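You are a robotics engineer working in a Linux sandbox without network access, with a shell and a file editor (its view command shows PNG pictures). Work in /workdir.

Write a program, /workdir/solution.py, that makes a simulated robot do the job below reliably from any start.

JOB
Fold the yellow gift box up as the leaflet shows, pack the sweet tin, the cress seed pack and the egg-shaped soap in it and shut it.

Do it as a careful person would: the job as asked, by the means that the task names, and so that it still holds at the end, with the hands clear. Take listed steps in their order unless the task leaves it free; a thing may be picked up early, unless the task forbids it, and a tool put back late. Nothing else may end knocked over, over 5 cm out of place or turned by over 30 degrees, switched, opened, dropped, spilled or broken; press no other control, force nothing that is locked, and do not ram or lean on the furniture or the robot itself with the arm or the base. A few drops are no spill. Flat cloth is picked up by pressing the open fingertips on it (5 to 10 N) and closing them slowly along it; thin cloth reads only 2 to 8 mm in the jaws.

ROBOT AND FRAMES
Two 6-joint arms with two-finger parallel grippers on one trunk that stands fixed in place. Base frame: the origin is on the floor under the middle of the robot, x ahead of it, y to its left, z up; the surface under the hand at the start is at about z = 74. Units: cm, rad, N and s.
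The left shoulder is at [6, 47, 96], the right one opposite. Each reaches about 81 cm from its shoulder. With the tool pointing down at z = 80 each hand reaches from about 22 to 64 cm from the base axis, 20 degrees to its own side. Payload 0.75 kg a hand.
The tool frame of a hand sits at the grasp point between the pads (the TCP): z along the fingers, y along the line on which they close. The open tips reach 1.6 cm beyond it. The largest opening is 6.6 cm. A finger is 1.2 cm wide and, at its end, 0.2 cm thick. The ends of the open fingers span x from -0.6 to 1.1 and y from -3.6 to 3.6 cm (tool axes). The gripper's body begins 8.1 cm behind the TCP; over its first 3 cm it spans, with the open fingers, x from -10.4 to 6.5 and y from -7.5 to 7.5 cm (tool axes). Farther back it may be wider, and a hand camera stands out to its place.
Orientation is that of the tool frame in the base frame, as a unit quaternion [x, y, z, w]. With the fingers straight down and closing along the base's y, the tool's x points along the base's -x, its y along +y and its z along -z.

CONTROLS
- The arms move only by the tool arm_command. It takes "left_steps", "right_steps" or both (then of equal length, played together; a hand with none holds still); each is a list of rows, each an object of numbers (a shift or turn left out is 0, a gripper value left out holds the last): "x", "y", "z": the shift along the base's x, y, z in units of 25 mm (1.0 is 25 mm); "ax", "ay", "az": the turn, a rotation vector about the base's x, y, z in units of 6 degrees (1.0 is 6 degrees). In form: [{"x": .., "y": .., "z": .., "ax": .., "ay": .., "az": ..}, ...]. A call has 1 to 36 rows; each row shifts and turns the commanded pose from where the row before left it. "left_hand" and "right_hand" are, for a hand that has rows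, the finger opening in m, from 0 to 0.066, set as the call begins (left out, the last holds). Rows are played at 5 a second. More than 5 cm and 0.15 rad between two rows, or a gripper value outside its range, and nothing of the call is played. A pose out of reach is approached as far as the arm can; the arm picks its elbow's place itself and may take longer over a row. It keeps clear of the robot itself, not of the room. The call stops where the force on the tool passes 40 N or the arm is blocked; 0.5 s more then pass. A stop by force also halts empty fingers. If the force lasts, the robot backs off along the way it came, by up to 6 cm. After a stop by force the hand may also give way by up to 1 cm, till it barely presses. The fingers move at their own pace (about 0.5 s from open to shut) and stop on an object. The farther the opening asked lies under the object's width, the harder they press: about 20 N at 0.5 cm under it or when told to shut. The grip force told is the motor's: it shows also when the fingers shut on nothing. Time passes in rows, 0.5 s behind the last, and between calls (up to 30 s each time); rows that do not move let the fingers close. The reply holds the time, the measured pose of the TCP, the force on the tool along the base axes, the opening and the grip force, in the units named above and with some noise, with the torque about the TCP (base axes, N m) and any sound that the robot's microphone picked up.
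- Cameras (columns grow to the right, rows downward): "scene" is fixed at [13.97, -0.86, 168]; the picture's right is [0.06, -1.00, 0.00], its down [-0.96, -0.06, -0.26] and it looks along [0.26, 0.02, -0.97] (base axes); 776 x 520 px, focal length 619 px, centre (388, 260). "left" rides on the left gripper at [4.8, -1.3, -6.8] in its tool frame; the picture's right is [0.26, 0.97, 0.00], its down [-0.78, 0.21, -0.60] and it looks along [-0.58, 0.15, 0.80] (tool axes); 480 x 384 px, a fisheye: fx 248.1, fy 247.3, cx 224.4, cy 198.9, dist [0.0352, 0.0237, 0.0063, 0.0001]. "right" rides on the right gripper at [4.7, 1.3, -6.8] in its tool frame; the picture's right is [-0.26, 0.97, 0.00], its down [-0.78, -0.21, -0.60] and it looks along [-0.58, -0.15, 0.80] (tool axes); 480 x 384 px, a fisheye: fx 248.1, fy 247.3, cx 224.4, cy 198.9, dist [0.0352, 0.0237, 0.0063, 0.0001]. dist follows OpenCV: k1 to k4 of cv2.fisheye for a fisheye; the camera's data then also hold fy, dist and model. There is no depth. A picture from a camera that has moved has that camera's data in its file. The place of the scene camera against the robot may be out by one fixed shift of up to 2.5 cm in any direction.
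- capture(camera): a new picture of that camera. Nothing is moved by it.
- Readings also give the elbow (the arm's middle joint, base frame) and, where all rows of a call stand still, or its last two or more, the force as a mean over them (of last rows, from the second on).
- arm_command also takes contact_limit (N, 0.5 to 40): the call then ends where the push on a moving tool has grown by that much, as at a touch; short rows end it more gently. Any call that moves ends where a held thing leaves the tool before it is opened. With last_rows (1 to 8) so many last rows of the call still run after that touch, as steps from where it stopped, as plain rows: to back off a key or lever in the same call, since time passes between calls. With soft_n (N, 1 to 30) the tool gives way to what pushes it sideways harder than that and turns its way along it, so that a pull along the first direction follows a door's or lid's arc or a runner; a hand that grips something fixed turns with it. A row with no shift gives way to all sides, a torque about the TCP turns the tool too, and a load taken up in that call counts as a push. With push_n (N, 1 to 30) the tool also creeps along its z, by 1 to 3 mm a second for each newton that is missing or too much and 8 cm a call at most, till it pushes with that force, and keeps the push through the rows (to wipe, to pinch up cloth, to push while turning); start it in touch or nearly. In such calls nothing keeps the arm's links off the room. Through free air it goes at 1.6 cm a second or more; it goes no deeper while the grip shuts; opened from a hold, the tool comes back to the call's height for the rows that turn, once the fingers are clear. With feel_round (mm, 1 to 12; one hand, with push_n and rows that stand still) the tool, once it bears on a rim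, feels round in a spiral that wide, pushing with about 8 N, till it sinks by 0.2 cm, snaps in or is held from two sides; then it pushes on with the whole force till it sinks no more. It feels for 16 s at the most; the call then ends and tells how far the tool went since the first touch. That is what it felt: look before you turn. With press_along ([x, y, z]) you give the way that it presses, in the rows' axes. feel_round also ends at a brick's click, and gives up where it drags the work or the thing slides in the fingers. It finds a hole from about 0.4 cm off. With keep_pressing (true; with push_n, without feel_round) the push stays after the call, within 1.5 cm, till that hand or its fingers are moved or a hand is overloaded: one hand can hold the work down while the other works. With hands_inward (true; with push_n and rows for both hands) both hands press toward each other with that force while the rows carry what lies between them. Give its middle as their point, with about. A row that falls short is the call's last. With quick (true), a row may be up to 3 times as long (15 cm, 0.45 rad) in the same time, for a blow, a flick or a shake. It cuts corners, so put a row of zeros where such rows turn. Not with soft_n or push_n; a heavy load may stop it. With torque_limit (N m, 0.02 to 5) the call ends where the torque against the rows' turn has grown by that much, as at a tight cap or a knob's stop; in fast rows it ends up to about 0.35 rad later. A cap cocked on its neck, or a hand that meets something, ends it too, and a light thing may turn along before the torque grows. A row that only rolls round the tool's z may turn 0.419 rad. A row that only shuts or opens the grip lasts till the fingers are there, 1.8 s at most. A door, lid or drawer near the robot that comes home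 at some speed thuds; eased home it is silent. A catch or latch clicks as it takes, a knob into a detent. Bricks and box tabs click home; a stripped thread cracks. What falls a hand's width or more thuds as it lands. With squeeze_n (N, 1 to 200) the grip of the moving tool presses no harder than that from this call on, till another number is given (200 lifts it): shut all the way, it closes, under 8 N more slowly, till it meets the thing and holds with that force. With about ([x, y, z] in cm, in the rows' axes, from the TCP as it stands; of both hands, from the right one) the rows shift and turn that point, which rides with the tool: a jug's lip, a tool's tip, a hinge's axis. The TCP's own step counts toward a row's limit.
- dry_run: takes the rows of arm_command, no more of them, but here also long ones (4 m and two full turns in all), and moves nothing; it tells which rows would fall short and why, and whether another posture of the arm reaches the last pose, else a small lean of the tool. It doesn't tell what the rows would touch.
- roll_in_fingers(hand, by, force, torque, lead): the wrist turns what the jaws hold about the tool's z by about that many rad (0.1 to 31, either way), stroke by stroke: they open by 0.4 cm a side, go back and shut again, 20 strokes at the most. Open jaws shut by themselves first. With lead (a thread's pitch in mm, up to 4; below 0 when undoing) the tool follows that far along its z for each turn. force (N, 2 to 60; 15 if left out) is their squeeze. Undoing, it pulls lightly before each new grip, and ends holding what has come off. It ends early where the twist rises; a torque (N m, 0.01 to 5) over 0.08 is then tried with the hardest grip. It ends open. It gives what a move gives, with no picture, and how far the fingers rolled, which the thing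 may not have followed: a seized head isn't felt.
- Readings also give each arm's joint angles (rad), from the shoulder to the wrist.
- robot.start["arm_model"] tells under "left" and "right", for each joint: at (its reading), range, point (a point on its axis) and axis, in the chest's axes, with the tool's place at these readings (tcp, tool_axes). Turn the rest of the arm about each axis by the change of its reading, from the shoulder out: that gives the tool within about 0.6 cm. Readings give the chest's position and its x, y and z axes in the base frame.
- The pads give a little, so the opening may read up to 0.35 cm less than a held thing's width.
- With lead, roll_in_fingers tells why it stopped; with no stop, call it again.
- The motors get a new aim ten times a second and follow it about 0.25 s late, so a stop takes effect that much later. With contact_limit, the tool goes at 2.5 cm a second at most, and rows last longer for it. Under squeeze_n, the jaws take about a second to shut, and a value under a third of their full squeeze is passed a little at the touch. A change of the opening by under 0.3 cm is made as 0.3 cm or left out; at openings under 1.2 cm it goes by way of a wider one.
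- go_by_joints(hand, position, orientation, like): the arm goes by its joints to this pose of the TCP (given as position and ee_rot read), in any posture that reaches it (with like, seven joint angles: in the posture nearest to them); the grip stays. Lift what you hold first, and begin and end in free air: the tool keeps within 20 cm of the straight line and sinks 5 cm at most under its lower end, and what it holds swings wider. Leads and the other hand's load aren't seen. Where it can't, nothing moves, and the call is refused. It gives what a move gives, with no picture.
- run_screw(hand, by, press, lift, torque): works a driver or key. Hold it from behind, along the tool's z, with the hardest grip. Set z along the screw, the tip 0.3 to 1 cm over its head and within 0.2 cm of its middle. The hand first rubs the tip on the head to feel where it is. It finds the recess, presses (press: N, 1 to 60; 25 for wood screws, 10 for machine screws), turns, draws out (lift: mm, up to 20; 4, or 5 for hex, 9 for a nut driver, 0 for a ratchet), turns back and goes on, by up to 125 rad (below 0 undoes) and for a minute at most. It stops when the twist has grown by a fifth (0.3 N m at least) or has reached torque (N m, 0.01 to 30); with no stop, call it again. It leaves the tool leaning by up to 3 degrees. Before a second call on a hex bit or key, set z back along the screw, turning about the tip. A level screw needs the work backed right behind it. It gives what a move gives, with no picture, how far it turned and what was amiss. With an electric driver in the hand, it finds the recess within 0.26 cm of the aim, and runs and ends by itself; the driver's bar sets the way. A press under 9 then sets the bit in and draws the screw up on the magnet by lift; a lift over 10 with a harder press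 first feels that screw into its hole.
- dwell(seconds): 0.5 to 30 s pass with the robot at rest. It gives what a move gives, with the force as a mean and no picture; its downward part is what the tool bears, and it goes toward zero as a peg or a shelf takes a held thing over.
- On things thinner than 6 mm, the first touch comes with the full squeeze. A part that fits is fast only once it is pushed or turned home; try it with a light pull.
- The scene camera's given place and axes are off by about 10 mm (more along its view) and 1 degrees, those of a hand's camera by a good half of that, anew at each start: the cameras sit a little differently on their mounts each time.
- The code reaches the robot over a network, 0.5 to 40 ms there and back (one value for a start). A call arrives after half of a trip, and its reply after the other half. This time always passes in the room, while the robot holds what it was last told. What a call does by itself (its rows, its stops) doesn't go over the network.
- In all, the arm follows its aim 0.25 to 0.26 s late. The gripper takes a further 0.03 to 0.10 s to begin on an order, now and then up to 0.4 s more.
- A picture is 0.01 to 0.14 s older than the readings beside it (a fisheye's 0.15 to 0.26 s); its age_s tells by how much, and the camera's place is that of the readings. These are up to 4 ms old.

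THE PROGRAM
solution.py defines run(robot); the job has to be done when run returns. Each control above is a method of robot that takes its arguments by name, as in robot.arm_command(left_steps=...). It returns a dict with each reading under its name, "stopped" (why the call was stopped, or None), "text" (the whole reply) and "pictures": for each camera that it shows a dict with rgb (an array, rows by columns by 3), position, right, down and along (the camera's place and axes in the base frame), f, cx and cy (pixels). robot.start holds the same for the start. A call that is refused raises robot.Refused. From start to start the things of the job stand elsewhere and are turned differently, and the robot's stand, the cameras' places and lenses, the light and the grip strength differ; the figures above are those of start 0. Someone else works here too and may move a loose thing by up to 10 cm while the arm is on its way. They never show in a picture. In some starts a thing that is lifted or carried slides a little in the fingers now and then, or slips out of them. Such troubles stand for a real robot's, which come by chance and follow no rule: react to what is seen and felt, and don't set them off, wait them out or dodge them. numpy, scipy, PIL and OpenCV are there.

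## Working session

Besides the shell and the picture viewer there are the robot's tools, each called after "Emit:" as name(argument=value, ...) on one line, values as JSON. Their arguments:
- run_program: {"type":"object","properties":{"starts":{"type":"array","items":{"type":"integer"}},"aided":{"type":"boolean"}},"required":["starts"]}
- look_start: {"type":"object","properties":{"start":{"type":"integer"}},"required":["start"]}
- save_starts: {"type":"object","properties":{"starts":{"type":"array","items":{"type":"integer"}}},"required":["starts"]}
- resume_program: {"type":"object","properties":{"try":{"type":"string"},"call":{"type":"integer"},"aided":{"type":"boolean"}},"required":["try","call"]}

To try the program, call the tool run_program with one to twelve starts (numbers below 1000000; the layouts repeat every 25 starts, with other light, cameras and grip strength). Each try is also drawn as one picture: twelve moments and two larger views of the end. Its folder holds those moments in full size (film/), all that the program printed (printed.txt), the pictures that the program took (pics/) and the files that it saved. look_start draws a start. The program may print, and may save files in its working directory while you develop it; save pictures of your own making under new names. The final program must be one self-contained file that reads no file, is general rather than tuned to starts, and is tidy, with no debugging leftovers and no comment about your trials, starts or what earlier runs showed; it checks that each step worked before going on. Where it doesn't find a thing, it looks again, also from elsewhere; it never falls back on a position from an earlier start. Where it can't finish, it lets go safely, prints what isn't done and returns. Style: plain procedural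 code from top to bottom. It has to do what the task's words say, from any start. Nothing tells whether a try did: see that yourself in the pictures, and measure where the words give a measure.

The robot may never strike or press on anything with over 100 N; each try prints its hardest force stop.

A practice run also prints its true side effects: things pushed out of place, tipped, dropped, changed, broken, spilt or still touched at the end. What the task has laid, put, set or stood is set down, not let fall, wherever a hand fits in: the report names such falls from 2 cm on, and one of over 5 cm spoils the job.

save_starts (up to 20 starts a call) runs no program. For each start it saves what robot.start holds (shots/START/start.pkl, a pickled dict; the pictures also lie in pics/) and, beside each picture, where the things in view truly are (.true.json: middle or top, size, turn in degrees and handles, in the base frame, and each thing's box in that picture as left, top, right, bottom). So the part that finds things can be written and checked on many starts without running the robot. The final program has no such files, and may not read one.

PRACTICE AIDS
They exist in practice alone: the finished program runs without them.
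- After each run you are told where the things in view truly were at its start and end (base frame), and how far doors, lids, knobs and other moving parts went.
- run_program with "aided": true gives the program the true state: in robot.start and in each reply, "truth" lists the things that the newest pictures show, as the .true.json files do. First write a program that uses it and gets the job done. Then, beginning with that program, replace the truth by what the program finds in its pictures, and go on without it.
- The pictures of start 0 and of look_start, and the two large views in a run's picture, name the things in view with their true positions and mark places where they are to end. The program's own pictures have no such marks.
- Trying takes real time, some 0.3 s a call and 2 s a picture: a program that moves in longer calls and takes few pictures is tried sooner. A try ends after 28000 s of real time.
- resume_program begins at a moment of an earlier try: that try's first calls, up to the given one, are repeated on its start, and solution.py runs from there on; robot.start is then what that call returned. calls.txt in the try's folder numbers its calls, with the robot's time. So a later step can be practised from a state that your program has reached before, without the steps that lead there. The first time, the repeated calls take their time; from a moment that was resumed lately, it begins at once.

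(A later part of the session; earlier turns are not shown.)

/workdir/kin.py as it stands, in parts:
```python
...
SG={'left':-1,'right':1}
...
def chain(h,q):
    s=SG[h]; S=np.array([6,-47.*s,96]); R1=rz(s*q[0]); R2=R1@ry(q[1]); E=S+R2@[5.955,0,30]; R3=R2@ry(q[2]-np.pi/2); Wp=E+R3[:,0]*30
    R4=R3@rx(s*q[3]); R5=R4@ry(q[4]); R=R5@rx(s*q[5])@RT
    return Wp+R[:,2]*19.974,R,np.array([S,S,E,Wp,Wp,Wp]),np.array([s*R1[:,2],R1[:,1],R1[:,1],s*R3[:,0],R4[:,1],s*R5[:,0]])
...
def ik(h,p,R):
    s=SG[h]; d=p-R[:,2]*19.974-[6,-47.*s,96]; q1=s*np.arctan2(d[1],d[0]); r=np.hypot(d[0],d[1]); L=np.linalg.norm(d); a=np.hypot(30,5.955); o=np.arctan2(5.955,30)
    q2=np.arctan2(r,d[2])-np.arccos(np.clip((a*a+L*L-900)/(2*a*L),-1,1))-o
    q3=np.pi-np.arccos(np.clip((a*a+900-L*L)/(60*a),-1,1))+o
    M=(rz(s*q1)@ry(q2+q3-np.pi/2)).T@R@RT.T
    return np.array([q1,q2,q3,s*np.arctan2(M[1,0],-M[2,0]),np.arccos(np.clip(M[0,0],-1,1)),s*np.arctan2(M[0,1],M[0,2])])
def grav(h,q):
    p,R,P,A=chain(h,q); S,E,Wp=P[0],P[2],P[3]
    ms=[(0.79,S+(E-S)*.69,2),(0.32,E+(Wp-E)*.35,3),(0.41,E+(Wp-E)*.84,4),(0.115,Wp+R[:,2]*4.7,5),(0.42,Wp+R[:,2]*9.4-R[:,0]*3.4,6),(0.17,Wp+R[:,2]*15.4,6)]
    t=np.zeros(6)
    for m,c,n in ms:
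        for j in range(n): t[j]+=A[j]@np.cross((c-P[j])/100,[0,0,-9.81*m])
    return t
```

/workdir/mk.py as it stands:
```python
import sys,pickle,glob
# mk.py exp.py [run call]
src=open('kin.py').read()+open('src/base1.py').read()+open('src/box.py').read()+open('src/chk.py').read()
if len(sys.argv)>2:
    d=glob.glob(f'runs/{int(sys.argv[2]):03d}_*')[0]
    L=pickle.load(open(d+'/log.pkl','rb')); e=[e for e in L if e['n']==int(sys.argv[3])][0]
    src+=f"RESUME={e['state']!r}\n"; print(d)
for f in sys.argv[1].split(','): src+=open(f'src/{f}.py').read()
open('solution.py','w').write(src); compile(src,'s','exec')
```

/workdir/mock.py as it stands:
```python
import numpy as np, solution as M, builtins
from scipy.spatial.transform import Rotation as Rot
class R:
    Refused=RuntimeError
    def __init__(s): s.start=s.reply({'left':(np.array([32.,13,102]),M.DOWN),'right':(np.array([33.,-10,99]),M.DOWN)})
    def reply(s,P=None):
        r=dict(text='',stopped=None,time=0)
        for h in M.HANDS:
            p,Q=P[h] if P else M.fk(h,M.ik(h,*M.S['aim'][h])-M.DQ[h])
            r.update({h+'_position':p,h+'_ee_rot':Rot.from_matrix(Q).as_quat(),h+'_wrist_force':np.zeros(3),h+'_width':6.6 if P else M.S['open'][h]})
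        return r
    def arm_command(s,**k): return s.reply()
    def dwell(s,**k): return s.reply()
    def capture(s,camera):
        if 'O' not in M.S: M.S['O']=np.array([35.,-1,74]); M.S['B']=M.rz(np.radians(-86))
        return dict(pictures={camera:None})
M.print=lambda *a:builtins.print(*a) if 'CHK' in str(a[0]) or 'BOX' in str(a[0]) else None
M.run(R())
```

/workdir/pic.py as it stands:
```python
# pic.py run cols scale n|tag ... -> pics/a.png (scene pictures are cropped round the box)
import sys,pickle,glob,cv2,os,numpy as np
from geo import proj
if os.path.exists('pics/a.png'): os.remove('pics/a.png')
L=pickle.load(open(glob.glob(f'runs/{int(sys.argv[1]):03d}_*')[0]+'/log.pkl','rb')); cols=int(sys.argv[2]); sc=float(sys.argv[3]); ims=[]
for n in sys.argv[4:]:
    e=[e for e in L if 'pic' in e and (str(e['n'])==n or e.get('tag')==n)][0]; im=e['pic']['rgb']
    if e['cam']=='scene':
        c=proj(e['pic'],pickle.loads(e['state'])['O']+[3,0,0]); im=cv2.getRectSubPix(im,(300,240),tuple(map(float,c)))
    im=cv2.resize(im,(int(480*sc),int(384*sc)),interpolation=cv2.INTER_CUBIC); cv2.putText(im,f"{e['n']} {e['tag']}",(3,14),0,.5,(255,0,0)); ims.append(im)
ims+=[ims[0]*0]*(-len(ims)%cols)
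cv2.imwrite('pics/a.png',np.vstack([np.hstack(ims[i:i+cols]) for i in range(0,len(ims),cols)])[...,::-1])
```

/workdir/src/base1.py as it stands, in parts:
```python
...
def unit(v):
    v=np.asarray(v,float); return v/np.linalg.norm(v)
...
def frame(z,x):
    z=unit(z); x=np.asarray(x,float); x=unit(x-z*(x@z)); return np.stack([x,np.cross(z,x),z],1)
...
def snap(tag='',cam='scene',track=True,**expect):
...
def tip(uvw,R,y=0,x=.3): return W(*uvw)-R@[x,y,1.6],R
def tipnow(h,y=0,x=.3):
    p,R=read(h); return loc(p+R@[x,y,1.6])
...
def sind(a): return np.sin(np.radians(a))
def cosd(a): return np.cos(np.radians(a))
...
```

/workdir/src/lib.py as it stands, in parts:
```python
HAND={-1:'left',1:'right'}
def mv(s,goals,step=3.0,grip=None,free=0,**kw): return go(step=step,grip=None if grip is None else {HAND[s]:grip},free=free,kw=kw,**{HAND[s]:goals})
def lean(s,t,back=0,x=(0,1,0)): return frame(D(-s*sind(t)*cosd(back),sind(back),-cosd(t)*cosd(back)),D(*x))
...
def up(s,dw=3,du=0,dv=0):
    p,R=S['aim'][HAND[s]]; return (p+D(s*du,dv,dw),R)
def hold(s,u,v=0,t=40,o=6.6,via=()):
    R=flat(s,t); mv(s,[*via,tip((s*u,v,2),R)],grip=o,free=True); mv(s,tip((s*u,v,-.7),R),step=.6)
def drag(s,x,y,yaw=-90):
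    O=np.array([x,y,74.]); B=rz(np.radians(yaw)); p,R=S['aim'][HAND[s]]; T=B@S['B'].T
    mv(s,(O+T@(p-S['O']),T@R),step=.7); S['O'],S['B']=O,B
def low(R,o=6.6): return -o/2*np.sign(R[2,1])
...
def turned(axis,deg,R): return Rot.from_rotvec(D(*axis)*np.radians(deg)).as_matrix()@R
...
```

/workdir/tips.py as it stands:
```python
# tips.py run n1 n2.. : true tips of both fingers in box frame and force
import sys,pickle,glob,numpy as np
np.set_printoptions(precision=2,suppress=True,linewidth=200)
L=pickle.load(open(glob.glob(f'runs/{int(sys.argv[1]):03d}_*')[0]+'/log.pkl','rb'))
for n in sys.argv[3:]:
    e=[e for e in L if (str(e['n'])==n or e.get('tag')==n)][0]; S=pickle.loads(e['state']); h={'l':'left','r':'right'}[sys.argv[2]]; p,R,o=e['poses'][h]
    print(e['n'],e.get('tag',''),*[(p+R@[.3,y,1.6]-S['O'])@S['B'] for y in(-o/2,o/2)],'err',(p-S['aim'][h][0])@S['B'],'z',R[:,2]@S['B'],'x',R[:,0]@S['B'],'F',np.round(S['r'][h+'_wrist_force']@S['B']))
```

```bash
cd /workdir && cat > t9.py <<'EOF'
import pickle,glob,sys
from kin import *
np.set_printoptions(precision=2,suppress=True,linewidth=200)
D={'left':[],'right':[]}
for d in sorted(glob.glob('runs/0*'))[4:]:
    L=pickle.load(open(d+'/log.pkl','rb'))
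    if not isinstance(L,list): continue
    for e in L:
        if 'cam' in e or 'state' not in e: continue
        S=pickle.loads(e['state']); r=S['r']
        if r['stopped']: break
        for h in D:
            p=np.array(r[h+'_position']);R=Rot.from_quat(r[h+'_ee_rot']).as_matrix(); q=ik(h,p,R); qc=ik(h,*S['cmd'][h]); _,_,P,A=chain(h,q)
            t=np.cross(A,(p-P)/100)@r[h+'_wrist_force']+A@r[h+'_ft_torque']
            D[h].append((qc-q,t,grav(h,q),int(d[5:8]),e['n']))
from scipy.optimize import least_squares
for h in D:
    E,T,G=[np.array([d[i] for d in D[h]]) for i in range(3)]
    for j in range(6):
        X=np.c_[T[:,j],G[:,j],np.ones(len(T))]; r=least_squares(lambda c:X@c-E[:,j]*1000,np.zeros(3),loss='cauchy'); print(h,j,r.x,np.median(abs(r.fun)).round(2),'tau pct',np.percentile(T[:,j],[2,15,50,85,98]),'g',np.percentile(G[:,j],[2,98]))
for h in D:
  for e,t,g,run,n in D[h]:
    if run==14: print(h[0],n,t)
EOF
python3 t9.py
```

```text
left 0 [-11.16  -0.39   2.24] 4.07 tau pct [-1.93 -0.45  0.41  1.42  2.7 ] g [0. 0.]
left 1 [ -2.99   0.69 -15.17] 2.59 tau pct [-8.4  -7.11 -4.99 -2.06  1.78] g [2.73 8.33]
left 2 [-3.64 -4.75  8.22] 2.45 tau pct [-3.21 -2.29 -1.23  0.42  2.26] g [2.1  3.53]
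left 3 [ -5.97 -11.36   2.32] 4.17 tau pct [-0.35  0.1   0.4   0.72  0.92] g [-0.28 -0.02]
left 4 [-2.1  -9.94 -2.54] 4.9 tau pct [-1.25  0.14  1.13  1.83  2.43] g [-0.42  0.12]
left 5 [-45.15 583.69  -9.02] 3.3 tau pct [-0.05  0.05  0.14  0.22  0.36] g [0.   0.01]
right 0 [-3.38 -3.97 -1.13] 4.15 tau pct [-4.24 -1.59 -0.07  0.74  2.01] g [0. 0.]
right 1 [ -6.82  -0.32 -16.79] 5.79 tau pct [-2.21 -1.28  0.51  2.7   3.57] g [4.11 8.56]
right 2 [-3.22 -4.79  6.12] 3.14 tau pct [-3.26 -2.33 -0.1   3.05  5.68] g [2.25 3.99]
right 3 [ -4.82 -11.78   0.16] 3.35 tau pct [-1.53 -0.65  0.1   0.55  0.98] g [-0.43  0.17]
right 4 [ -0.13 -12.92  -0.43] 3.35 tau pct [-2.55 -1.88 -0.2   1.81  3.38] g [-0.38  0.2 ]
right 5 [-43.88 -21.39   3.06] 4.5 tau pct [-0.18 -0.09  0.05  0.12  0.2 ] g [-0.11  0.12]
l 7 [ 1.16 -0.95  1.94 -0.36  1.2  -0.05]
l 8 [ 1.   -5.7   0.01  0.22  1.94  0.25]
l 9 [-2.54 -2.55 -3.51  0.76 -0.72  0.15]
l 11 [-2.69 -2.14 -3.02  0.72 -0.82  0.18]
l 12 [-0.84 -1.49 -1.1   0.33 -0.19  0.13]
l 13 [-1.98 -2.74 -2.31  0.42 -0.35  0.02]
l 15 [-1.86 -2.87 -2.42  0.43 -0.26  0.02]
l 18 [-1.13 -2.59 -2.14  0.37 -0.07  0.  ]
l 19 [-1.48 -2.44 -1.84  0.29 -0.17 -0.01]
l 20 [-1.42 -2.29 -1.64  0.25 -0.14 -0.02]
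l 22 [-0.57 -2.27 -1.55  0.19  0.16 -0.07]
l 25 [ 3.54 -4.78  0.62  0.31  2.75  0.24]
l 27 [ 3.6  -4.5  -0.16  0.47  2.44  0.2 ]
l 28 [ 3.17 -4.85 -0.78  0.57  2.22  0.19]
r 7 [ 0.29  0.16 -1.71  0.3  -1.14  0.09]
r 8 [ 0.2   0.26 -1.75  0.21 -1.24  0.1 ]
r 9 [-0.07  0.47 -1.28  0.07 -1.04  0.13]
r 11 [-0.43 -1.35 -1.15 -0.02 -0.3   0.07]
r 12 [-2.9  -2.52  7.33 -1.14  5.31  0.4 ]
r 13 [-0.4   3.07  1.91 -0.27  0.15 -0.08]
r 15 [ 0.01  1.99  1.15 -0.12 -0.05 -0.1 ]
r 18 [ 0.52 -1.09  0.23  0.18  0.76 -0.02]
r 19 [-3.01 -1.29 -4.33 -0.2  -3.2   0.03]
r 20 [-1.6  -0.36 -3.87 -0.05 -3.13 -0.09]
r 22 [-0.06  1.56 -0.54 -0.05 -1.19 -0.08]
r 25 [-0.19  1.82 -0.7  -0.09 -1.45 -0.08]
r 27 [-0.71  0.5   3.2  -0.15  1.95 -0.09]
r 28 [-0.36 -1.26 -0.63 -0.21  0.07 -0.07]
```

```bash
cd /workdir && python3 tips.py 14 r 11 12 13 18 19 20 27 28 29; python3 tips.py 14 l 7 8 9 12 13 19 25; cat > t10.py <<'EOF'
import pickle,glob,sys
from kin import *
np.set_printoptions(precision=1,suppress=True,linewidth=200)
SAG=np.array([0,3,3,15,15,0])/1000
L=pickle.load(open(glob.glob(f'runs/{int(sys.argv[1]):03d}_*')[0]+'/log.pkl','rb'))
for h in SG:
  for e in L:
    if 'cam' in e: continue
    S=pickle.loads(e['state']); r=S['r']
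    p=np.array(r[h+'_position']);R=Rot.from_quat(r[h+'_ee_rot']).as_matrix(); q=ik(h,p,R); qc=ik(h,*S['cmd'][h]); _,_,P,A=chain(h,q)
    t=np.cross(A,(p-P)/100)@r[h+'_wrist_force']+A@r[h+'_ft_torque']
    print(h[0],e['n'],(qc-q+SAG*grav(h,q))*1000,t,r[h+'_wrist_force'],r[h+'_ft_torque'])
EOF
python3 t10.py 14
```

```text
11  [20.18  2.49  1.07] [13.62  2.46  1.78] err [ 0.02 -0.13  0.08] z [-0.11  0.01 -0.99] x [ 0.   -1.   -0.01] F [-0.  2.  3.]
12  [20.06  2.42 -0.07] [13.5   2.67  0.47] err [ 2.07 -0.01  0.2 ] z [-0.08 -0.03 -1.  ] x [-0.04 -1.    0.03] F [ 19. -20.  19.]
13  [16.73  2.63  4.53] [10.17  2.59  5.2 ] err [ 0.01  0.01 -0.18] z [-0.1  -0.   -0.99] x [ 0.01 -1.    0.  ] F [ 1. -0. -7.]
18  [ 9.41 20.3   1.8 ] [ 7.43 14.04  2.41] err [0.06 0.   0.58] z [-0.36  0.02 -0.93] x [ 0.88 -0.31 -0.35] F [ 1. -4.  3.]
19  [ 9.3  19.11  0.17] [ 7.21 12.88  0.72] err [0.63 0.87 0.27] z [-0.35  0.04 -0.93] x [ 0.88 -0.33 -0.35] F [-5. 17. -3.]
20  [ 8.79 16.61  6.17] [ 6.78 10.36  6.8 ] err [ 0.15  0.12 -0.48] z [-0.35  0.02 -0.94] x [ 0.88 -0.32 -0.34] F [-6. 15. -4.]
27  [  5.11 -11.09   4.92] [ 5.07 -4.53  5.51] err [ 0.01 -0.28 -0.4 ] z [-0.    0.09 -1.  ] x [-1.   -0.01  0.  ] F [ 9. -4.  2.]
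28  [  2.63 -11.37   0.67] [ 2.62 -4.81  1.38] err [ 0.13 -0.27 -0.32] z [-0.    0.11 -0.99] x [-1. -0.  0.] F [0. 1. 3.]
29  [  2.83 -11.38  -0.13] [ 2.51 -4.81  0.35] err [0. 0. 0.] z [ 0.03  0.07 -1.  ] x [-1.   -0.05 -0.04] F [-1.  0.  1.]
7  [-5.45 -3.45  1.88] [-5.42  3.14  1.89] err [ 0.06 -0.15 -0.12] z [ 0.64 -0.   -0.76] x [-0.76  0.   -0.64] F [-6. -7.  5.]
8  [-4.84 -2.97  0.49] [-4.86  3.62  0.5 ] err [0.62 0.32 1.18] z [ 0.66  0.   -0.75] x [-0.75 -0.   -0.66] F [-8. -8. 15.]
9  [-5.11 -6.62  0.6 ] [-4.99 -0.07  0.69] err [-0.02  1.65  1.32] z [ 0.66 -0.   -0.75] x [-0.75  0.02 -0.66] F [4. 8. 2.]
12  [-5.67 -3.65  0.55] [-5.15  2.88  0.65] err [0.07 1.41 1.28] z [ 0.66 -0.04 -0.75] x [-0.75  0.07 -0.66] F [0. 1. 2.]
13  [-5.72 -3.75  0.59] [-5.16  2.77  0.71] err [0.04 1.31 1.33] z [ 0.66 -0.04 -0.75] x [-0.75  0.08 -0.66] F [0. 5. 4.]
19  [-5.56 -3.57  0.57] [-4.87  2.96  0.69] err [0.08 1.22 1.31] z [ 0.66 -0.06 -0.75] x [-0.75  0.09 -0.66] F [-0.  3.  4.]
25  [-4.54 -1.8   0.53] [-3.06  4.62  0.52] err [ 1.2  -1.07  1.21] z [ 0.64 -0.15 -0.75] x [-0.73  0.17 -0.66] F [ -6. -11.  13.]
l 7 [ -5.7   9.5  -9.2 -11.6  -1.   15.6] [ 1.2 -0.9  1.9 -0.4  1.2 -0.1] [-7.1, 5.9, 4.7] [-0.05, -0.01, -0.07]
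l 8 [ -3.3  25.    5.8   3.  -14.4 -18.4] [ 1.  -5.7  0.   0.2  1.9  0.3] [-8.1, 7.6, 15.0] [0.1, 0.44, -0.06]
l 9 [ 30.5   8.9  14.4 -16.4  -4.6   4.8] [-2.5 -2.6 -3.5  0.8 -0.7  0.2] [8.0, -3.1, 2.3] [-0.02, 0.23, -0.01]
l 11 [ 26.4  10.3  10.3 -24.4  -0.4  10.8] [-2.7 -2.1 -3.   0.7 -0.8  0.2] [7.5, -2.2, 1.8] [-0.03, 0.18, 0.08]
l 12 [ 26.   10.1  11.1 -15.4  -2.7   8.3] [-0.8 -1.5 -1.1  0.3 -0.2  0.1] [1.5, 0.0, 2.5] [0.03, 0.0, 0.18]
l 13 [ 25.2  12.4   8.7 -12.3  -4.3  11.5] [-2.  -2.7 -2.3  0.4 -0.3  0. ] [4.6, 0.2, 4.3] [0.01, 0.13, -0.09]
l 15 [ 25.   12.8   8.4 -12.4  -4.2  11.5] [-1.9 -2.9 -2.4  0.4 -0.3  0. ] [4.5, 0.0, 4.5] [-0.02, 0.14, -0.11]
l 18 [23.6 13.6  8.5 -6.3 -1.9  4.6] [-1.1 -2.6 -2.1  0.4 -0.1  0. ] [3.2, -0.6, 4.1] [-0.01, 0.1, -0.09]
l 19 [23.9 12.1  9.2 -7.6 -4.9  8.4] [-1.5 -2.4 -1.8  0.3 -0.2 -0. ] [3.3, 0.5, 4.1] [0.01, 0.11, -0.12]
l 20 [18.9 13.2  8.3 -6.  -3.2  5.4] [-1.4 -2.3 -1.6  0.2 -0.1 -0. ] [3.0, 0.8, 4.0] [0.01, 0.12, -0.14]
l 22 [18.9 13.2  8.3 -6.  -3.2  5.4] [-0.6 -2.3 -1.5  0.2  0.2 -0.1] [1.7, 0.0, 4.0] [-0.01, 0.09, -0.18]
l 25 [-29.4  28.   -0.9 -12.9  -9.6  -5.5] [ 3.5 -4.8  0.6  0.3  2.8  0.2] [-11.5, 5.0, 13.3] [0.07, 0.25, 0.09]
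l 27 [-27.3  25.4   5.6  -5.8 -12.9  -9.4] [ 3.6 -4.5 -0.2  0.5  2.4  0.2] [-9.5, 2.1, 11.5] [0.02, 0.24, 0.05]
l 28 [-27.1  25.2   6.   -5.4 -13.1  -9.7] [ 3.2 -4.8 -0.8  0.6  2.2  0.2] [-7.9, 1.3, 11.6] [0.04, 0.27, 0.0]
l 29 [-27.2  25.6   7.   -1.3 -13.2 -17. ] [-0.6 -0.9  0.6 -0.2  0.4  0. ] [-1.4, 4.2, 3.1] [0.01, 0.09, -0.07]
l 30 [-27.1  26.1   6.4  -3.5 -13.4 -12. ] [ 0.3  0.2  0.8 -0.1  0.5  0. ] [-1.8, 1.9, 0.7] [-0.03, 0.14, -0.08]
l 32 [-27.4  26.3   7.   -2.6 -13.4 -13.4] [ 0.1 -0.8  0.1  0.   0.4  0.1] [-1.1, 1.6, 2.2] [-0.05, 0.15, -0.07]
r 7 [-1.3 -6.2  6.1  0.1  0.3  3.6] [ 0.3  0.2 -1.7  0.3 -1.1  0.1] [4.7, 4.2, 0.6] [0.01, 0.13, -0.09]
r 8 [-1.2 -5.7  5.6  0.1  0.4  3.7] [ 0.2  0.3 -1.8  0.2 -1.2  0.1] [5.2, 4.2, 0.3] [-0.01, 0.09, -0.1]
r 9 [-0.7 -5.4  5.2  0.1  0.4  4.3] [-0.1  0.5 -1.3  0.1 -1.   0.1] [4.8, 3.1, -0.4] [-0.03, 0.1, -0.13]
r 11 [ 3.3 15.9 -0.1  1.1  5.  -2.3] [-0.4 -1.4 -1.2 -0.  -0.3  0.1] [1.7, 0.3, 2.6] [-0.06, 0.04, -0.07]
r 12 [ 43.   24.9 -25.6   7.2 -32.1  -1.5] [-2.9 -2.5  7.3 -1.1  5.3  0.4] [-17.5, -21.3, 18.9] [-0.69, -0.17, -0.4]
r 13 [  4.  -16.3  -5.1  -1.2   1.7  10.9] [-0.4  3.1  1.9 -0.3  0.2 -0.1] [0.0, -1.4, -6.7] [0.09, -0.07, 0.07]
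r 15 [ -0.6 -15.7  -1.6   1.   -3.6   6.4] [ 0.   2.   1.1 -0.1 -0.1 -0.1] [0.2, -0.1, -4.8] [0.08, -0.06, 0.1]
r 18 [-3.4 21.5 -0.5  2.  -0.8 -1.1] [ 0.5 -1.1  0.2  0.2  0.8 -0. ] [-3.4, -1.7, 3.1] [0.0, 0.09, 0.05]
r 19 [ 18.1 -12.9  21.4  10.5   0.1  -6. ] [-3.  -1.3 -4.3 -0.2 -3.2  0. ] [16.4, 6.7, -3.4] [-0.04, 0.2, 0.04]
r 20 [  6.4 -19.1   6.5  -1.   10.2   9.4] [-1.6 -0.4 -3.9 -0.  -3.1 -0.1] [13.7, 8.0, -3.5] [0.09, -0.11, 0.06]
r 22 [ -1.8 -18.6  -4.1   0.3   3.7   6.5] [-0.1  1.6 -0.5 -0.1 -1.2 -0.1] [5.9, 4.3, -3.6] [-0.03, 0.08, 0.12]
r 25 [ -1.5 -16.5  -4.5  -0.3   6.    7.1] [-0.2  1.8 -0.7 -0.1 -1.5 -0.1] [7.3, 5.1, -4.2] [-0.05, 0.11, 0.13]
r 27 [ -1.4   8.5 -20.7  -1.1  17.    4. ] [-0.7  0.5  3.2 -0.2  2.  -0.1] [-3.2, -8.9, 2.4] [-0.07, 0.11, 0.09]
r 28 [ 0.8 10.5 -1.7  1.2  8.5 -0.9] [-0.4 -1.3 -0.6 -0.2  0.1 -0.1] [0.9, -0.3, 3.0] [-0.1, 0.06, 0.06]
r 29 [ 0. -0. -0. -0.  0.  0.] [ 0.1 -0.7 -0.7  0.1 -0.2  0. ] [0.3, 1.3, 1.2] [0.0, 0.17, -0.04]
r 30 [ -5.9 -12.  -12.6   5.8   9.   -3.8] [0.4 2.4 1.9 0.3 0.4 0.1] [-2.1, -1.4, -4.4] [0.1, -0.07, -0.07]
r 32 [  2.  -18.2  -8.6   4.5   7.6  -4.6] [0.4 2.5 1.5 0.3 0.1 0.1] [-1.2, 0.1, -5.5] [0.07, -0.1, -0.1]
```

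```bash
cd /workdir && cat > src/f3.py <<'EOF'
def main(robot):
    snap('a')
    s=1; e=np.array([19.27,-2.6,0]); d=np.array([-1.,0,0]); Z=np.array([0,0,1.]); tilt=8
    R=frame(D(*(d*sind(tilt)-Z*cosd(tilt))),D(0,-1,0)); y=low(R)
    def say(t):
        snap(t,cam='right',track=0,row=0); print('      ',tipnow('right',np.sign(y)*S['r']['right_width']/2)-e,S['r']['right_width'],S['r']['right_finger_force'],np.round(S['r']['right_wrist_force']@S['B']))
    mv(s,[tip(e-d*.7+Z*4,R,y),tip(e-d*.7+Z*1,R,y)],grip=6.6,free=True)
    mv(s,[tip(e-d*.6-Z*.4,R,y)],step=.4); say('down')
    mv(s,[tip(e-d*.6+Z*.3,R,y)],step=.07,grip=0,squeeze_n=4); say('close')
    for w in (1,2,3,4,5):
        mv(s,[tip(e-d*.6+Z*w,R,y)],step=.3); say(f'w{w}')
    mv(s,[tip(e-d*3+Z*6,R,y)],grip=6.6); say('rest')
EOF
python3 mk.py lib,f3 13 6 && python3 mock.py 2>&1 | tail -1
```

```text
runs/013_start17
KeyError: 'right_finger_force'
```

Emit:
resume_program(try="013_start17", call=6, aided=true)

```text
start 17: the program ran to its end; ended at 26 s after 18 calls; force stops 0; side effects: gift box is still touched; picture: runs/015_start17/film.png
truly, at the start (base frame, cm): yellow gift box middle [36.4, -0.5, 74.1], turned -85.0 degrees; sweet tin middle [39.4, 26.7, 74.9], turned -29.0 degrees; yellow gift box inside top [36.8, -0.5, 74.2], turned -85.0 degrees; cress seed pack middle [31.3, 20.9, 74.9], turned 175.0 degrees; egg-shaped soap middle [64.7, -22.3, 74.9], turned 48.0 degrees; yellow gift box left inner wall middle [34.9, 16.2, 74.1], turned to -0.0 degrees (shut 90.0, open 0.0); yellow gift box left wall top middle [35.1, 13.5, 74.1], turned to -0.0 degrees (shut 90.0, open 0.0); yellow gift box left outer wall middle [35.4, 10.7, 74.1], turned to -0.0 degrees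 (shut 90.0, open 0.0); yellow gift box left front ear middle [27.9, 9.3, 74.1], turned to -0.0 degrees (shut 90.0, open 0.0); yellow gift box left back ear middle [42.9, 10.7, 74.1], turned to 0.0 degrees (shut 90.0, open 0.0); yellow gift box right front ear middle [29.8, -11.7, 74.1], turned to -0.0 degrees (shut 90.0, open 0.0); yellow gift box front wall middle [28.7, -1.2, 74.1], turned to 0.0 degrees (shut 90.0, open 0.0); yellow gift box right outer wall middle [37.4, -11.6, 74.1], turned to -0.0 degrees (shut 90.0, open 0.0); yellow gift box right wall top middle [37.6, -14.5, 74.1], turned to -0.0 degrees (shut 90.0, open 0.0); yellow gift box right inner wall middle [37.9, -17.2, 74.1], turned to -0.0 degrees (shut 90.0, open 0.0); yellow gift box left lid wing middle [50.9, 10.5, 74.1], turned to 0.0 degrees (shut 90.0, open 0.0)
truly, at the end (base frame, cm): yellow gift box middle [38.5, -3.3, 74.1], turned -86.0 degrees; yellow gift box inside top [38.9, -3.3, 74.2], turned -86.0 degrees; cress seed pack middle [31.3, 20.9, 74.9], turned 175.0 degrees; egg-shaped soap middle [64.7, -22.3, 74.9], turned 48.0 degrees; yellow gift box left outer wall middle [37.7, 7.8, 74.1], turned to 0.0 degrees (shut 90.0, open 0.0); yellow gift box left front ear middle [30.2, 6.6, 74.1], turned to 0.1 degrees (shut 90.0, open 0.0); yellow gift box left wall top middle [37.5, 10.7, 74.1], turned to -0.0 degrees (shut 90.0, open 0.0); yellow gift box right inner wall middle [39.7, -20.1, 74.1], turned to -0.1 degrees (shut 90.0, open 0.0); yellow gift box front wall middle [30.9, -3.9, 74.1], turned to 0.3 degrees (shut 90.0, open 0.0); yellow gift box right wall top middle [39.5, -17.3, 74.1], turned to -0.2 degrees (shut 90.0, open 0.0); yellow gift box left back ear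 middle [45.3, 7.7, 74.1], turned to 0.0 degrees (shut 90.0, open 0.0); yellow gift box left inner wall middle [37.3, 13.4, 74.1], turned to -0.0 degrees (shut 90.0, open 0.0); yellow gift box right outer wall middle [39.3, -14.5, 74.1], turned to 0.3 degrees (shut 90.0, open 0.0); yellow gift box back wall middle [46.2, -2.8, 74.1], turned to -0.0 degrees (shut 90.0, open 0.0); yellow gift box right front ear middle [31.7, -14.4, 74.1], turned to -0.0 degrees (shut 90.0, open 0.0); yellow gift box right back ear middle [46.8, -13.3, 74.1], turned to 0.6 degrees (shut 90.0, open 0.0)
truly, parts that move: yellow gift box left inner wall turns from 90 (shut) to 0 (open) degrees: -0 at the start, -0 to -0 on the way, -0 at the end; yellow gift box left wall top turns from 90 (shut) to 0 (open) degrees: -0 at the start, -0 to -0 on the way, -0 at the end; yellow gift box left outer wall turns from 90 (shut) to 0 (open) degrees: -0 at the start, -0 to -0 on the way, 0 at the end; yellow gift box left front ear turns from 90 (shut) to 0 (open) degrees: -0 at the start, -0 to 0.1 on the way, 0.1 at the end; yellow gift box left back ear turns from 90 (shut) to 0 (open) degrees: 0 at the start, 0 to 0 on the way, 0 at the end; yellow gift box right front ear turns from 90 (shut) to 0 (open) degrees: -0 at the start, -0 to -0 on the way, -0 at the end; yellow gift box front wall turns from 90 (shut) to 0 (open) degrees: 0 at the start, 0 to 0.4 on the way, 0.3 at the end; yellow gift box right outer wall turns from 90 (shut) to 0 (open) degrees: -0 at the start, -0 to 2.8 on the way, 0.3 at the end
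7 a (38.3, -3.3, 74.1, -87.0, 0) 
10 down (38.3, -3.4, 74.1, -87.0, 0) row=0
       [ 0.41 -0.07 -0.09] 6.59 0.1 [ 4. -5. 12.]
12 close (38.4, -3.3, 74.1, -86.0, 0) row=2
       [0.13 0.21 0.19] 4.05 2.7 [ 1.  6. -7.]
14 w1 (38.4, -3.3, 74.1, -86.0, 0) riw=2 row=3 rwt=2
       [0.12 0.26 0.81] 3.72 2.8 [ 2.  5. -6.]
16 w2 (38.5, -3.3, 74.1, -86.0, 0) riw=-0 row=0 rwt=-0
       [-1.14 -0.2   2.11] 2.75 0.2 [ 1.  1. -6.]
18 w3 (38.5, -3.3, 74.1, -86.0, 0) row=0
       [-2.48  0.    3.42] 0.21 0.0 [ 1.  1. -6.]
20 w4 (38.5, -3.3, 74.1, -86.0, 0) row=0
       [-2.59 -0.01  4.33] 0.0 26.1 [ 1. -1. -7.]
22 w5 (38.5, -3.3, 74.1, -86.0, 0) row=0
       [-2.61 -0.01  5.37] 0.0 25.6 [ 1. -1. -6.]
24 rest (38.5, -3.3, 74.1, -86.0, 0) row=0
       [ 3.12 -0.19  5.77] 6.59 0.0 [-5.  6. -4.]
..
```

```bash
cd /workdir && python3 tips.py 15 r 9 11 13 15; python3 pic.py 15 4 .8 10 12 14 16
```

```text
9  [19.68 -2.67 -0.09] [13.16 -2.7   0.85] err [-0.18 -0.09  0.32] z [-0.14  0.   -0.99] x [ 0. -1. -0.] F [ 4. -5. 12.]
11  [19.4  -2.39  0.19] [15.39 -2.37  0.73] err [ 0.78  0.22 -0.3 ] z [-0.13 -0.   -0.99] x [-0.01 -1.    0.  ] F [ 1.  6. -7.]
13  [19.39 -2.34  0.81] [15.7  -2.31  1.29] err [ 0.93  0.28 -0.41] z [-0.13 -0.   -0.99] x [-0.01 -1.    0.  ] F [ 2.  5. -6.]
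15  [18.13 -2.8   2.11] [15.41 -2.81  2.49] err [ 0.17 -0.2  -0.16] z [-0.14 -0.   -0.99] x [ 0. -1.  0.] F [ 1.  1. -6.]
```

View /workdir/pics/a.png

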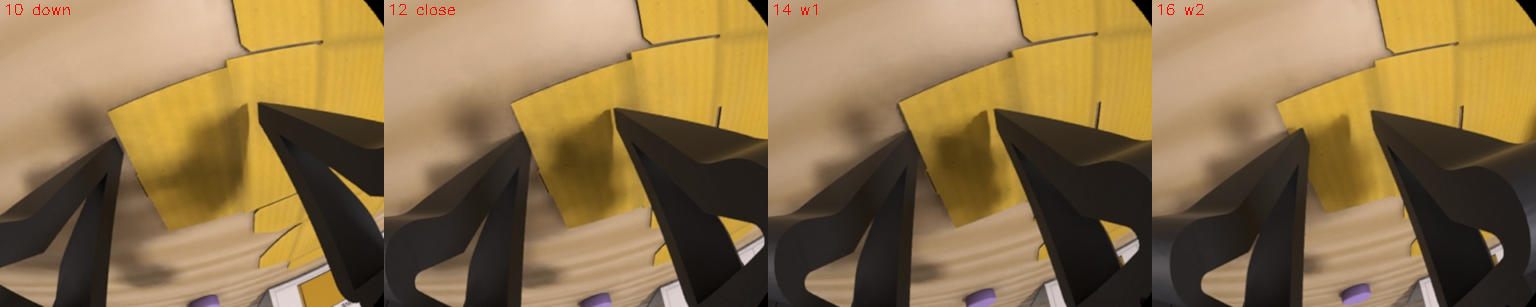

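```bash
cd /workdir && sed -i "s/h+'_width':6.6/h+'_finger_force':0,h+'_width':6.6/" mock.py && cat >> src/lib.py <<'EOF'
def pry(s,edge,d,n,L,x,A=45,tilt=4,side=0,sq=4,sq2=None,press=.4,rel=0,via=(),step=1.2,roll=0,gap=.55,back=.8,key='F'):
    h=HAND[s]; e=np.array([*edge,0.]); d=unit([*d,0.]); n=np.array([*n,0.]); Z=np.array([0,0,1.])
    R=turned(d,side,frame(D(*(d*sind(tilt)-Z*cosd(tilt))),D(*(np.array(x)-d*(d@x))))); y=low(R)
    cx=.3-(.6*np.sign(R[2,0]) if side else 0); T=[]
    def say():
        t=tipnow(h,np.sign(y)*S['r'][h+'_width']/2,cx)-e; T.append(f"d{t@d:.2f} w{t[2]:.2f} o{S['r'][h+'_width']} f{S['r'][h+'_finger_force']} Fz{S['r'][h+'_wrist_force'][2]:.0f} |")
    mv(s,[*via,tip(e-d*gap+Z*3,R,y,cx),tip(e-d*gap+Z*1,R,y,cx)],grip=6.6,free=True)
    mv(s,[tip(e-d*gap-Z*press,R,y,cx)],step=.4); say()
    mv(s,[tip(e-d*gap+Z*(rel-press),R,y,cx)]*8,grip=0,squeeze_n=sq); say()
    mv(s,[tip(e-n*L+Rot.from_rotvec(np.cross(n,Z)*np.radians(a)).apply(n*L-d*gap),turned(np.cross(n,Z),a*roll,R),y,cx) for a in np.linspace(0,A,int(np.radians(A)*L/step)+2)[1:]],step=5,squeeze_n=sq2 or sq); say()
    p,R=S['aim'][h]; mv(s,[(p,R),(p+D(*(-d*3+Z*1.5)),R),(p+D(*(-d*3+Z*4)),R)],grip=6.6); print('   ',*T); snap(f'pry t{tilt} sq{sq} st{step}',cam=h,**{key:0})
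    return sum(S['A'].get(k,0) for k in {'F':['F'],'B':['B','lid'],'row':['row','rwt','riw'],'low':['low','lwt','liw']}[key])>2
EOF
cat > src/f3.py <<'EOF'
def main(robot):
    P=[dict(),dict(sq=7),dict(sq=2.5,rel=.2),dict(sq=10,sq2=4,step=2)]
    hold(-1,5.5,0,via=[up(-1)]); snap('a')
    for p in P:
        if pry(1,(19.27,-2.6),(-1,0),(1,0),10.7,(0,-1,0),A=30,key='row',**p): break
    via=[up(1,4,6),tip((18,-6,12),lean(1,0,x=(-1,0,0)))]
    for p in P:
        if pry(1,(3,-10.21),(0,1),(0,-1),5.1,(-1,0,0),A=50,via=via,**p): break
        via=()
    mv(1,[up(1,4,9),tip((14,12,10),lean(1,20,x=(1,0,0)))]); 
    p,R=S['aim']['left']; mv(-1,(p-[0,0,1],R),step=.5); drag(-1,32,-4); snap('dragged')
    for p in P:
        if pry(1,(9.6,19.25),(-.34,-.94),(0,1),14.1,(1,0,0),A=30,side=-20,key='B',**p): break
EOF
python3 mk.py lib,f3 13 6 && python3 mock.py 2>&1 | tail -3
```

```text
runs/013_start17
   CHK 83 {'l cube-table': 0.6}
   CHK 84 {'l cube-table': 0.6}
   BOX pry t4 sq10 st2 ['lcube-liw:0.4']
```

Emit:
resume_program(try="013_start17", call=6, aided=true)

```text
start 17: the program ran to its end; ended at 158 s after 73 calls; force stops 0; side effects: gift box is still touched; picture: runs/016_start17/film.png
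truly, at the start (base frame, cm): yellow gift box middle [36.4, -0.5, 74.1], turned -85.0 degrees; sweet tin middle [39.4, 26.7, 74.9], turned -29.0 degrees; yellow gift box inside top [36.8, -0.5, 74.2], turned -85.0 degrees; cress seed pack middle [31.3, 20.9, 74.9], turned 175.0 degrees; egg-shaped soap middle [64.7, -22.3, 74.9], turned 48.0 degrees; yellow gift box left inner wall middle [34.9, 16.2, 74.1], turned to -0.0 degrees (shut 90.0, open 0.0); yellow gift box left wall top middle [35.1, 13.5, 74.1], turned to -0.0 degrees (shut 90.0, open 0.0); yellow gift box left outer wall middle [35.4, 10.7, 74.1], turned to -0.0 degrees (shut 90.0, open 0.0); yellow gift box left front ear middle [27.9, 9.3, 74.1], turned to -0.0 degrees (shut 90.0, open 0.0); yellow gift box left back ear middle [42.9, 10.7, 74.1], turned to 0.0 degrees (shut 90.0, open 0.0); yellow gift box right front ear middle [29.8, -11.7, 74.1], turned to -0.0 degrees (shut 90.0, open 0.0); yellow gift box front wall middle [28.7, -1.2, 74.1], turned to 0.0 degrees (shut 90.0, open 0.0); yellow gift box right outer wall middle [37.4, -11.6, 74.1], turned to -0.0 degrees (shut 90.0, open 0.0); yellow gift box right wall top middle [37.6, -14.5, 74.1], turned to -0.0 degrees (shut 90.0, open 0.0); yellow gift box right inner wall middle [37.9, -17.2, 74.1], turned to -0.0 degrees (shut 90.0, open 0.0); yellow gift box left lid wing middle [50.9, 10.5, 74.1], turned to 0.0 degrees (shut 90.0, open 0.0)
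truly, at the end (base frame, cm): yellow gift box middle [32.5, -4.6, 74.1], turned -91.0 degrees; sweet tin middle [39.4, 26.7, 74.9], turned -29.0 degrees; yellow gift box inside top [32.9, -4.6, 74.2], turned -91.0 degrees; cress seed pack middle [31.3, 20.9, 74.9], turned 175.0 degrees; egg-shaped soap middle [64.7, -22.3, 74.9], turned 48.0 degrees; yellow gift box left outer wall middle [32.7, 6.6, 74.1], turned to 0.0 degrees (shut 90.0, open 0.0); yellow gift box left wall top middle [32.7, 9.5, 74.1], turned to -0.0 degrees (shut 90.0, open 0.0); yellow gift box left front ear middle [25.1, 6.1, 74.1], turned to 0.2 degrees (shut 90.0, open 0.0); yellow gift box left back ear middle [40.2, 5.9, 74.1], turned to 0.2 degrees (shut 90.0, open 0.0); yellow gift box front wall middle [24.8, -4.4, 74.1], turned to 0.4 degrees (shut 90.0, open 0.0); yellow gift box back wall middle [40.2, -4.7, 74.1], turned to -0.0 degrees (shut 90.0, open 0.0); yellow gift box left inner wall middle [32.8, 12.2, 74.1], turned to -0.0 degrees (shut 90.0, open 0.0); yellow gift box right lid wing middle [47.8, -14.5, 74.1], turned to 0.1 degrees (shut 90.0, open 0.0); yellow gift box tuck flap middle [55.0, -4.9, 74.1], turned to 0.4 degrees (shut 90.0, open 0.0); yellow gift box lid middle [47.8, -4.8, 74.1], turned to 0.0 degrees (shut 90.0, open 0.0); yellow gift box left lid wing middle [48.1, 4.8, 74.1], turned to 0.3 degrees (shut 90.0, open 0.0)
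truly, parts that move: yellow gift box left inner wall turns from 90 (shut) to 0 (open) degrees: -0 at the start, -0 to -0 on the way, -0 at the end; yellow gift box left wall top turns from 90 (shut) to 0 (open) degrees: -0 at the start, -0 to -0 on the way, -0 at the end; yellow gift box left outer wall turns from 90 (shut) to 0 (open) degrees: -0 at the start, -0 to 0.1 on the way, 0 at the end; yellow gift box left front ear turns from 90 (shut) to 0 (open) degrees: -0 at the start, -0 to 0.2 on the way, 0.2 at the end; yellow gift box left back ear turns from 90 (shut) to 0 (open) degrees: 0 at the start, 0 to 0.3 on the way, 0.2 at the end; yellow gift box right front ear turns from 90 (shut) to 0 (open) degrees: -0 at the start, -0 to 0.1 on the way, 0.1 at the end; yellow gift box front wall turns from 90 (shut) to 0 (open) degrees: 0 at the start, 0 to 0.4 on the way, 0.4 at the end; yellow gift box right outer wall turns from 90 (shut) to 0 (open) degrees: -0 at the start, -0 to 15.5 on the way, 1.5 at the end
9 a (38.4, -3.6, 74.1, -86.0, 0) 
    d-0.55 w-0.09 o6.59 f0.0 Fz14 | d-0.53 w-0.10 o5.92 f2.7 Fz15 | d1.98 w5.77 o4.24 f0.1 Fz-6 |
15 pry t4 sq4 st1.2 (38.5, -3.7, 74.1, -86.0, 0) row=0
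    d-0.55 w-0.08 o6.59 f0.1 Fz12 | d-0.53 w-0.12 o4.33 f4.6 Fz18 | d2.66 w5.66 o2.9 f0.0 Fz-7 |
21 pry t4 sq7 st1.2 (38.5, -3.8, 74.1, -86.0, 0) riw=1 row=0 rwt=1
    d-0.59 w-0.09 o6.59 f0.5 Fz13 | d-0.06 w-0.07 o4.85 f1.6 Fz0 | d2.33 w5.63 o3.11 f0.7 Fz-6 |
27 pry t4 sq2.5 st1.2 (38.7, -3.7, 74.1, -85.0, 0) row=0 rwt=3
    d-0.81 w-0.14 o6.59 f0.0 Fz6 | d-0.56 w-0.16 o5.27 f2.4 Fz10 | d3.37 w4.46 o2.71 f0.0 Fz-5 |
33 pry t4 sq4 st1.2 (38.7, -3.7, 74.1, -85.0, 0) F=0
    d-0.59 w-0.13 o6.59 f0.1 Fz10 | d-0.24 w-0.15 o4.07 f4.7 Fz15 | d3.78 w4.39 o2.18 f0.2 Fz-5 |
39 pry t4 sq7 st1.2 (38.8, -3.7, 74.1, -84.0, 0) F=0
    d-0.30 w-0.15 o6.59 f0.1 Fz10 | d0.60 w-0.08 o3.8 f0.0 Fz-2 | d4.01 w4.55 o1.39 f0.2 Fz-5 |
45 pry t4 sq2.5 st1.2 (39.6, -3.2, 74.1, -79.0, 0) F=0 row=1
    d-0.60 w-0.14 o6.59 f0.3 Fz11 | d0.58 w-0.12 o3.09 f8.6 Fz10 | d3.83 w4.35 o1.78 f0.1 Fz-5 |
51 pry t4 sq10 st2 (40.2, -2.8, 74.1, -75.0, 0) F=0
55 dragged (35.6, -3.2, 74.1, -78.0, 0) 
    d-0.67 w-0.07 o6.53 f0.0 Fz7 | d1.99 w0.08 o0.0 f1.5 Fz4 | d4.72 w7.20 o0.0 f0.6 Fz-3 |
61 pry t4 sq4 st1.2 (34.3, -3.7, 74.1, -81.0, 0) B=0
    d-0.55 w-0.07 o6.57 f0.1 Fz8 | d1.61 w0.09 o0.06 f0.6 Fz3 | d4.59 w6.97 o0.04 f0.0 Fz-5 |
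67 pry t4 sq7 st1.2 (33.5, -4.1, 74.1, -85.0, 0) B=-0
    d-0.69 w-0.05 o6.55 f0.2 Fz4 | d0.35 w-0.06 o3.7 f1.5 Fz-3 | d4.56 w7.20 o0.15 f0.0 Fz-4 |
73 pry t4 sq2.5 st1.2 (33.1, -4.3, 74.1, -87.0, 0) B=0
    d-0.50 w-0.06 o6.51 f0.0 Fz9 | d1.57 w0.07 o0.0 f0.4 Fz6 | d4.53 w6.96 o0.0 f0.0 Fz-4 |
79 pry t4 sq10 st2 (32.5, -4.6, 74.1, -91.0, 0) B=-0
..
```

```bash
cd /workdir && cat >> src/lib.py <<'EOF'
def pry(s,edge,d,n,L,x,A=45,tilt=4,side=0,sq=3,pre=.6,via=(),step=1.2,roll=0,gap=.45,key='F'):
    h=HAND[s]; e=np.array([*edge,0.]); d=unit([*d,0.]); n=np.array([*n,0.]); Z=np.array([0,0,1.])
    R=turned(d,side,frame(D(*(d*sind(tilt)-Z*cosd(tilt))),D(*(np.array(x)-d*(d@x))))); y=low(R)
    cx=.3-(.6*np.sign(R[2,0]) if side else 0); T=[]
    def say():
        t=tipnow(h,np.sign(y)*S['r'][h+'_width']/2,cx)-e; T.append(f"d{t@d:.2f} w{t[2]:.2f} o{S['r'][h+'_width']} f{S['r'][h+'_finger_force']} |")
    mv(s,[*via,tip(e-d*gap+Z*3,R,y,cx),tip(e-d*gap+Z*1,R,y,cx)],grip=6.6,free=True)
    mv(s,[tip(e-d*gap-Z*.5,R,y,cx)],step=.4); say()
    mv(s,[tip(e-d*gap-Z*.5,R,y,cx)]*4+[tip(e-d*gap+Z*.1,R,y,cx)],step=.06,grip=0,squeeze_n=sq); say()
    mv(s,[tip(e-n*L+Rot.from_rotvec(np.cross(n,Z)*np.radians(a)).apply(n*L+d*(pre-gap))+Z*.1,turned(np.cross(n,Z),a*roll,R),y,cx) for a in np.linspace(0,A,int(np.radians(A)*L/step)+2)],step=5); say()
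    p,R=S['aim'][h]; mv(s,[(p,R),(p+D(*(-d*3+Z*1.5)),R),(p+D(*(-d*3+Z*4)),R)],grip=6.6); print('   ',*T); snap(f'pry t{tilt} sq{sq} pre{pre} st{step}',cam=h,**{key:0})
    return sum(S['A'].get(k,0) for k in {'F':['F'],'B':['B','lid'],'row':['row','rwt','riw'],'low':['low','lwt','liw']}[key])>2
EOF
cat > src/f3.py <<'EOF'
def main(robot):
    P=[dict(),dict(sq=5),dict(sq=2,pre=1),dict(sq=4,pre=1.2,step=2)]
    hold(-1,0,1,t=42,via=[up(-1)]); snap('a')
    for p in P:
        if pry(1,(19.27,2.6),(-1,0),(1,0),10.7,(0,-1,0),A=30,key='row',**p): break
    via=[up(1,4,6),tip((18,-6,12),lean(1,20,x=(-1,0,0)))]
    for p in P:
        if pry(1,(2.2,-10.21),(0,1),(0,-1),5.1,(-1,0,0),A=40,side=25,via=via,**p): break
        via=()
    mv(1,[up(1,4,9),tip((14,12,10),lean(1,20,x=(1,0,0)))]); 
    p,R=S['aim']['left']; mv(-1,(p-[0,0,1],R),step=.5); drag(-1,29,-4); snap('dragged'); hold(-1,0,1,t=42,via=[up(-1,4)])
    for p in P:
        if pry(1,(9.6,19.25),(-.4,-.92),(0,1),14.1,(1,0,0),A=30,side=-5,key='B',**p): break
EOF
python3 mk.py lib,f3 13 6 && python3 mock.py 2>&1 | sed "s/'l cube-table': [0-9.]*//" | grep -v "{}" | cut -c9- | sort | uniq | head -20
```

```text
runs/013_start17
0 {, 'hands': (1.2, 'ld405', 'rcube')}
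0 {, 'hands': (1.6, 'lfinger-1', 'rfinger1')}
1 {, 'hands': (1.3, 'rfinger1', 'lfinger-1')}
2 {, 'hands': (1.6, 'lfinger-1', 'rfinger1')}
3 {, 'hands': (1.3, 'rfinger1', 'lfinger-1')}
3 {, 'hands': (1.5, 'ld405', 'rcube')}
4 {, 'hands': (1.5, 'ld405', 'rcube')}
4 {, 'hands': (1.6, 'lfinger-1', 'rfinger1')}
5 {, 'hands': (1.1, 'ld405', 'rcube')}
5 {, 'hands': (1.3, 'rfinger1', 'lfinger-1')}
6 {, 'hands': (1.1, 'ld405', 'rcube')}
6 {, 'hands': (1.6, 'lfinger-1', 'rfinger1')}
7 {, 'hands': (1.3, 'rfinger1', 'lfinger-1')}
7 {, 'hands': (1.5, 'ld405', 'rcube')}
8 {, 'hands': (1.5, 'ld405', 'rcube')}
9 {, 'hands': (1.2, 'ld405', 'rcube')}
ragged ['lcube-low:0.1']
```

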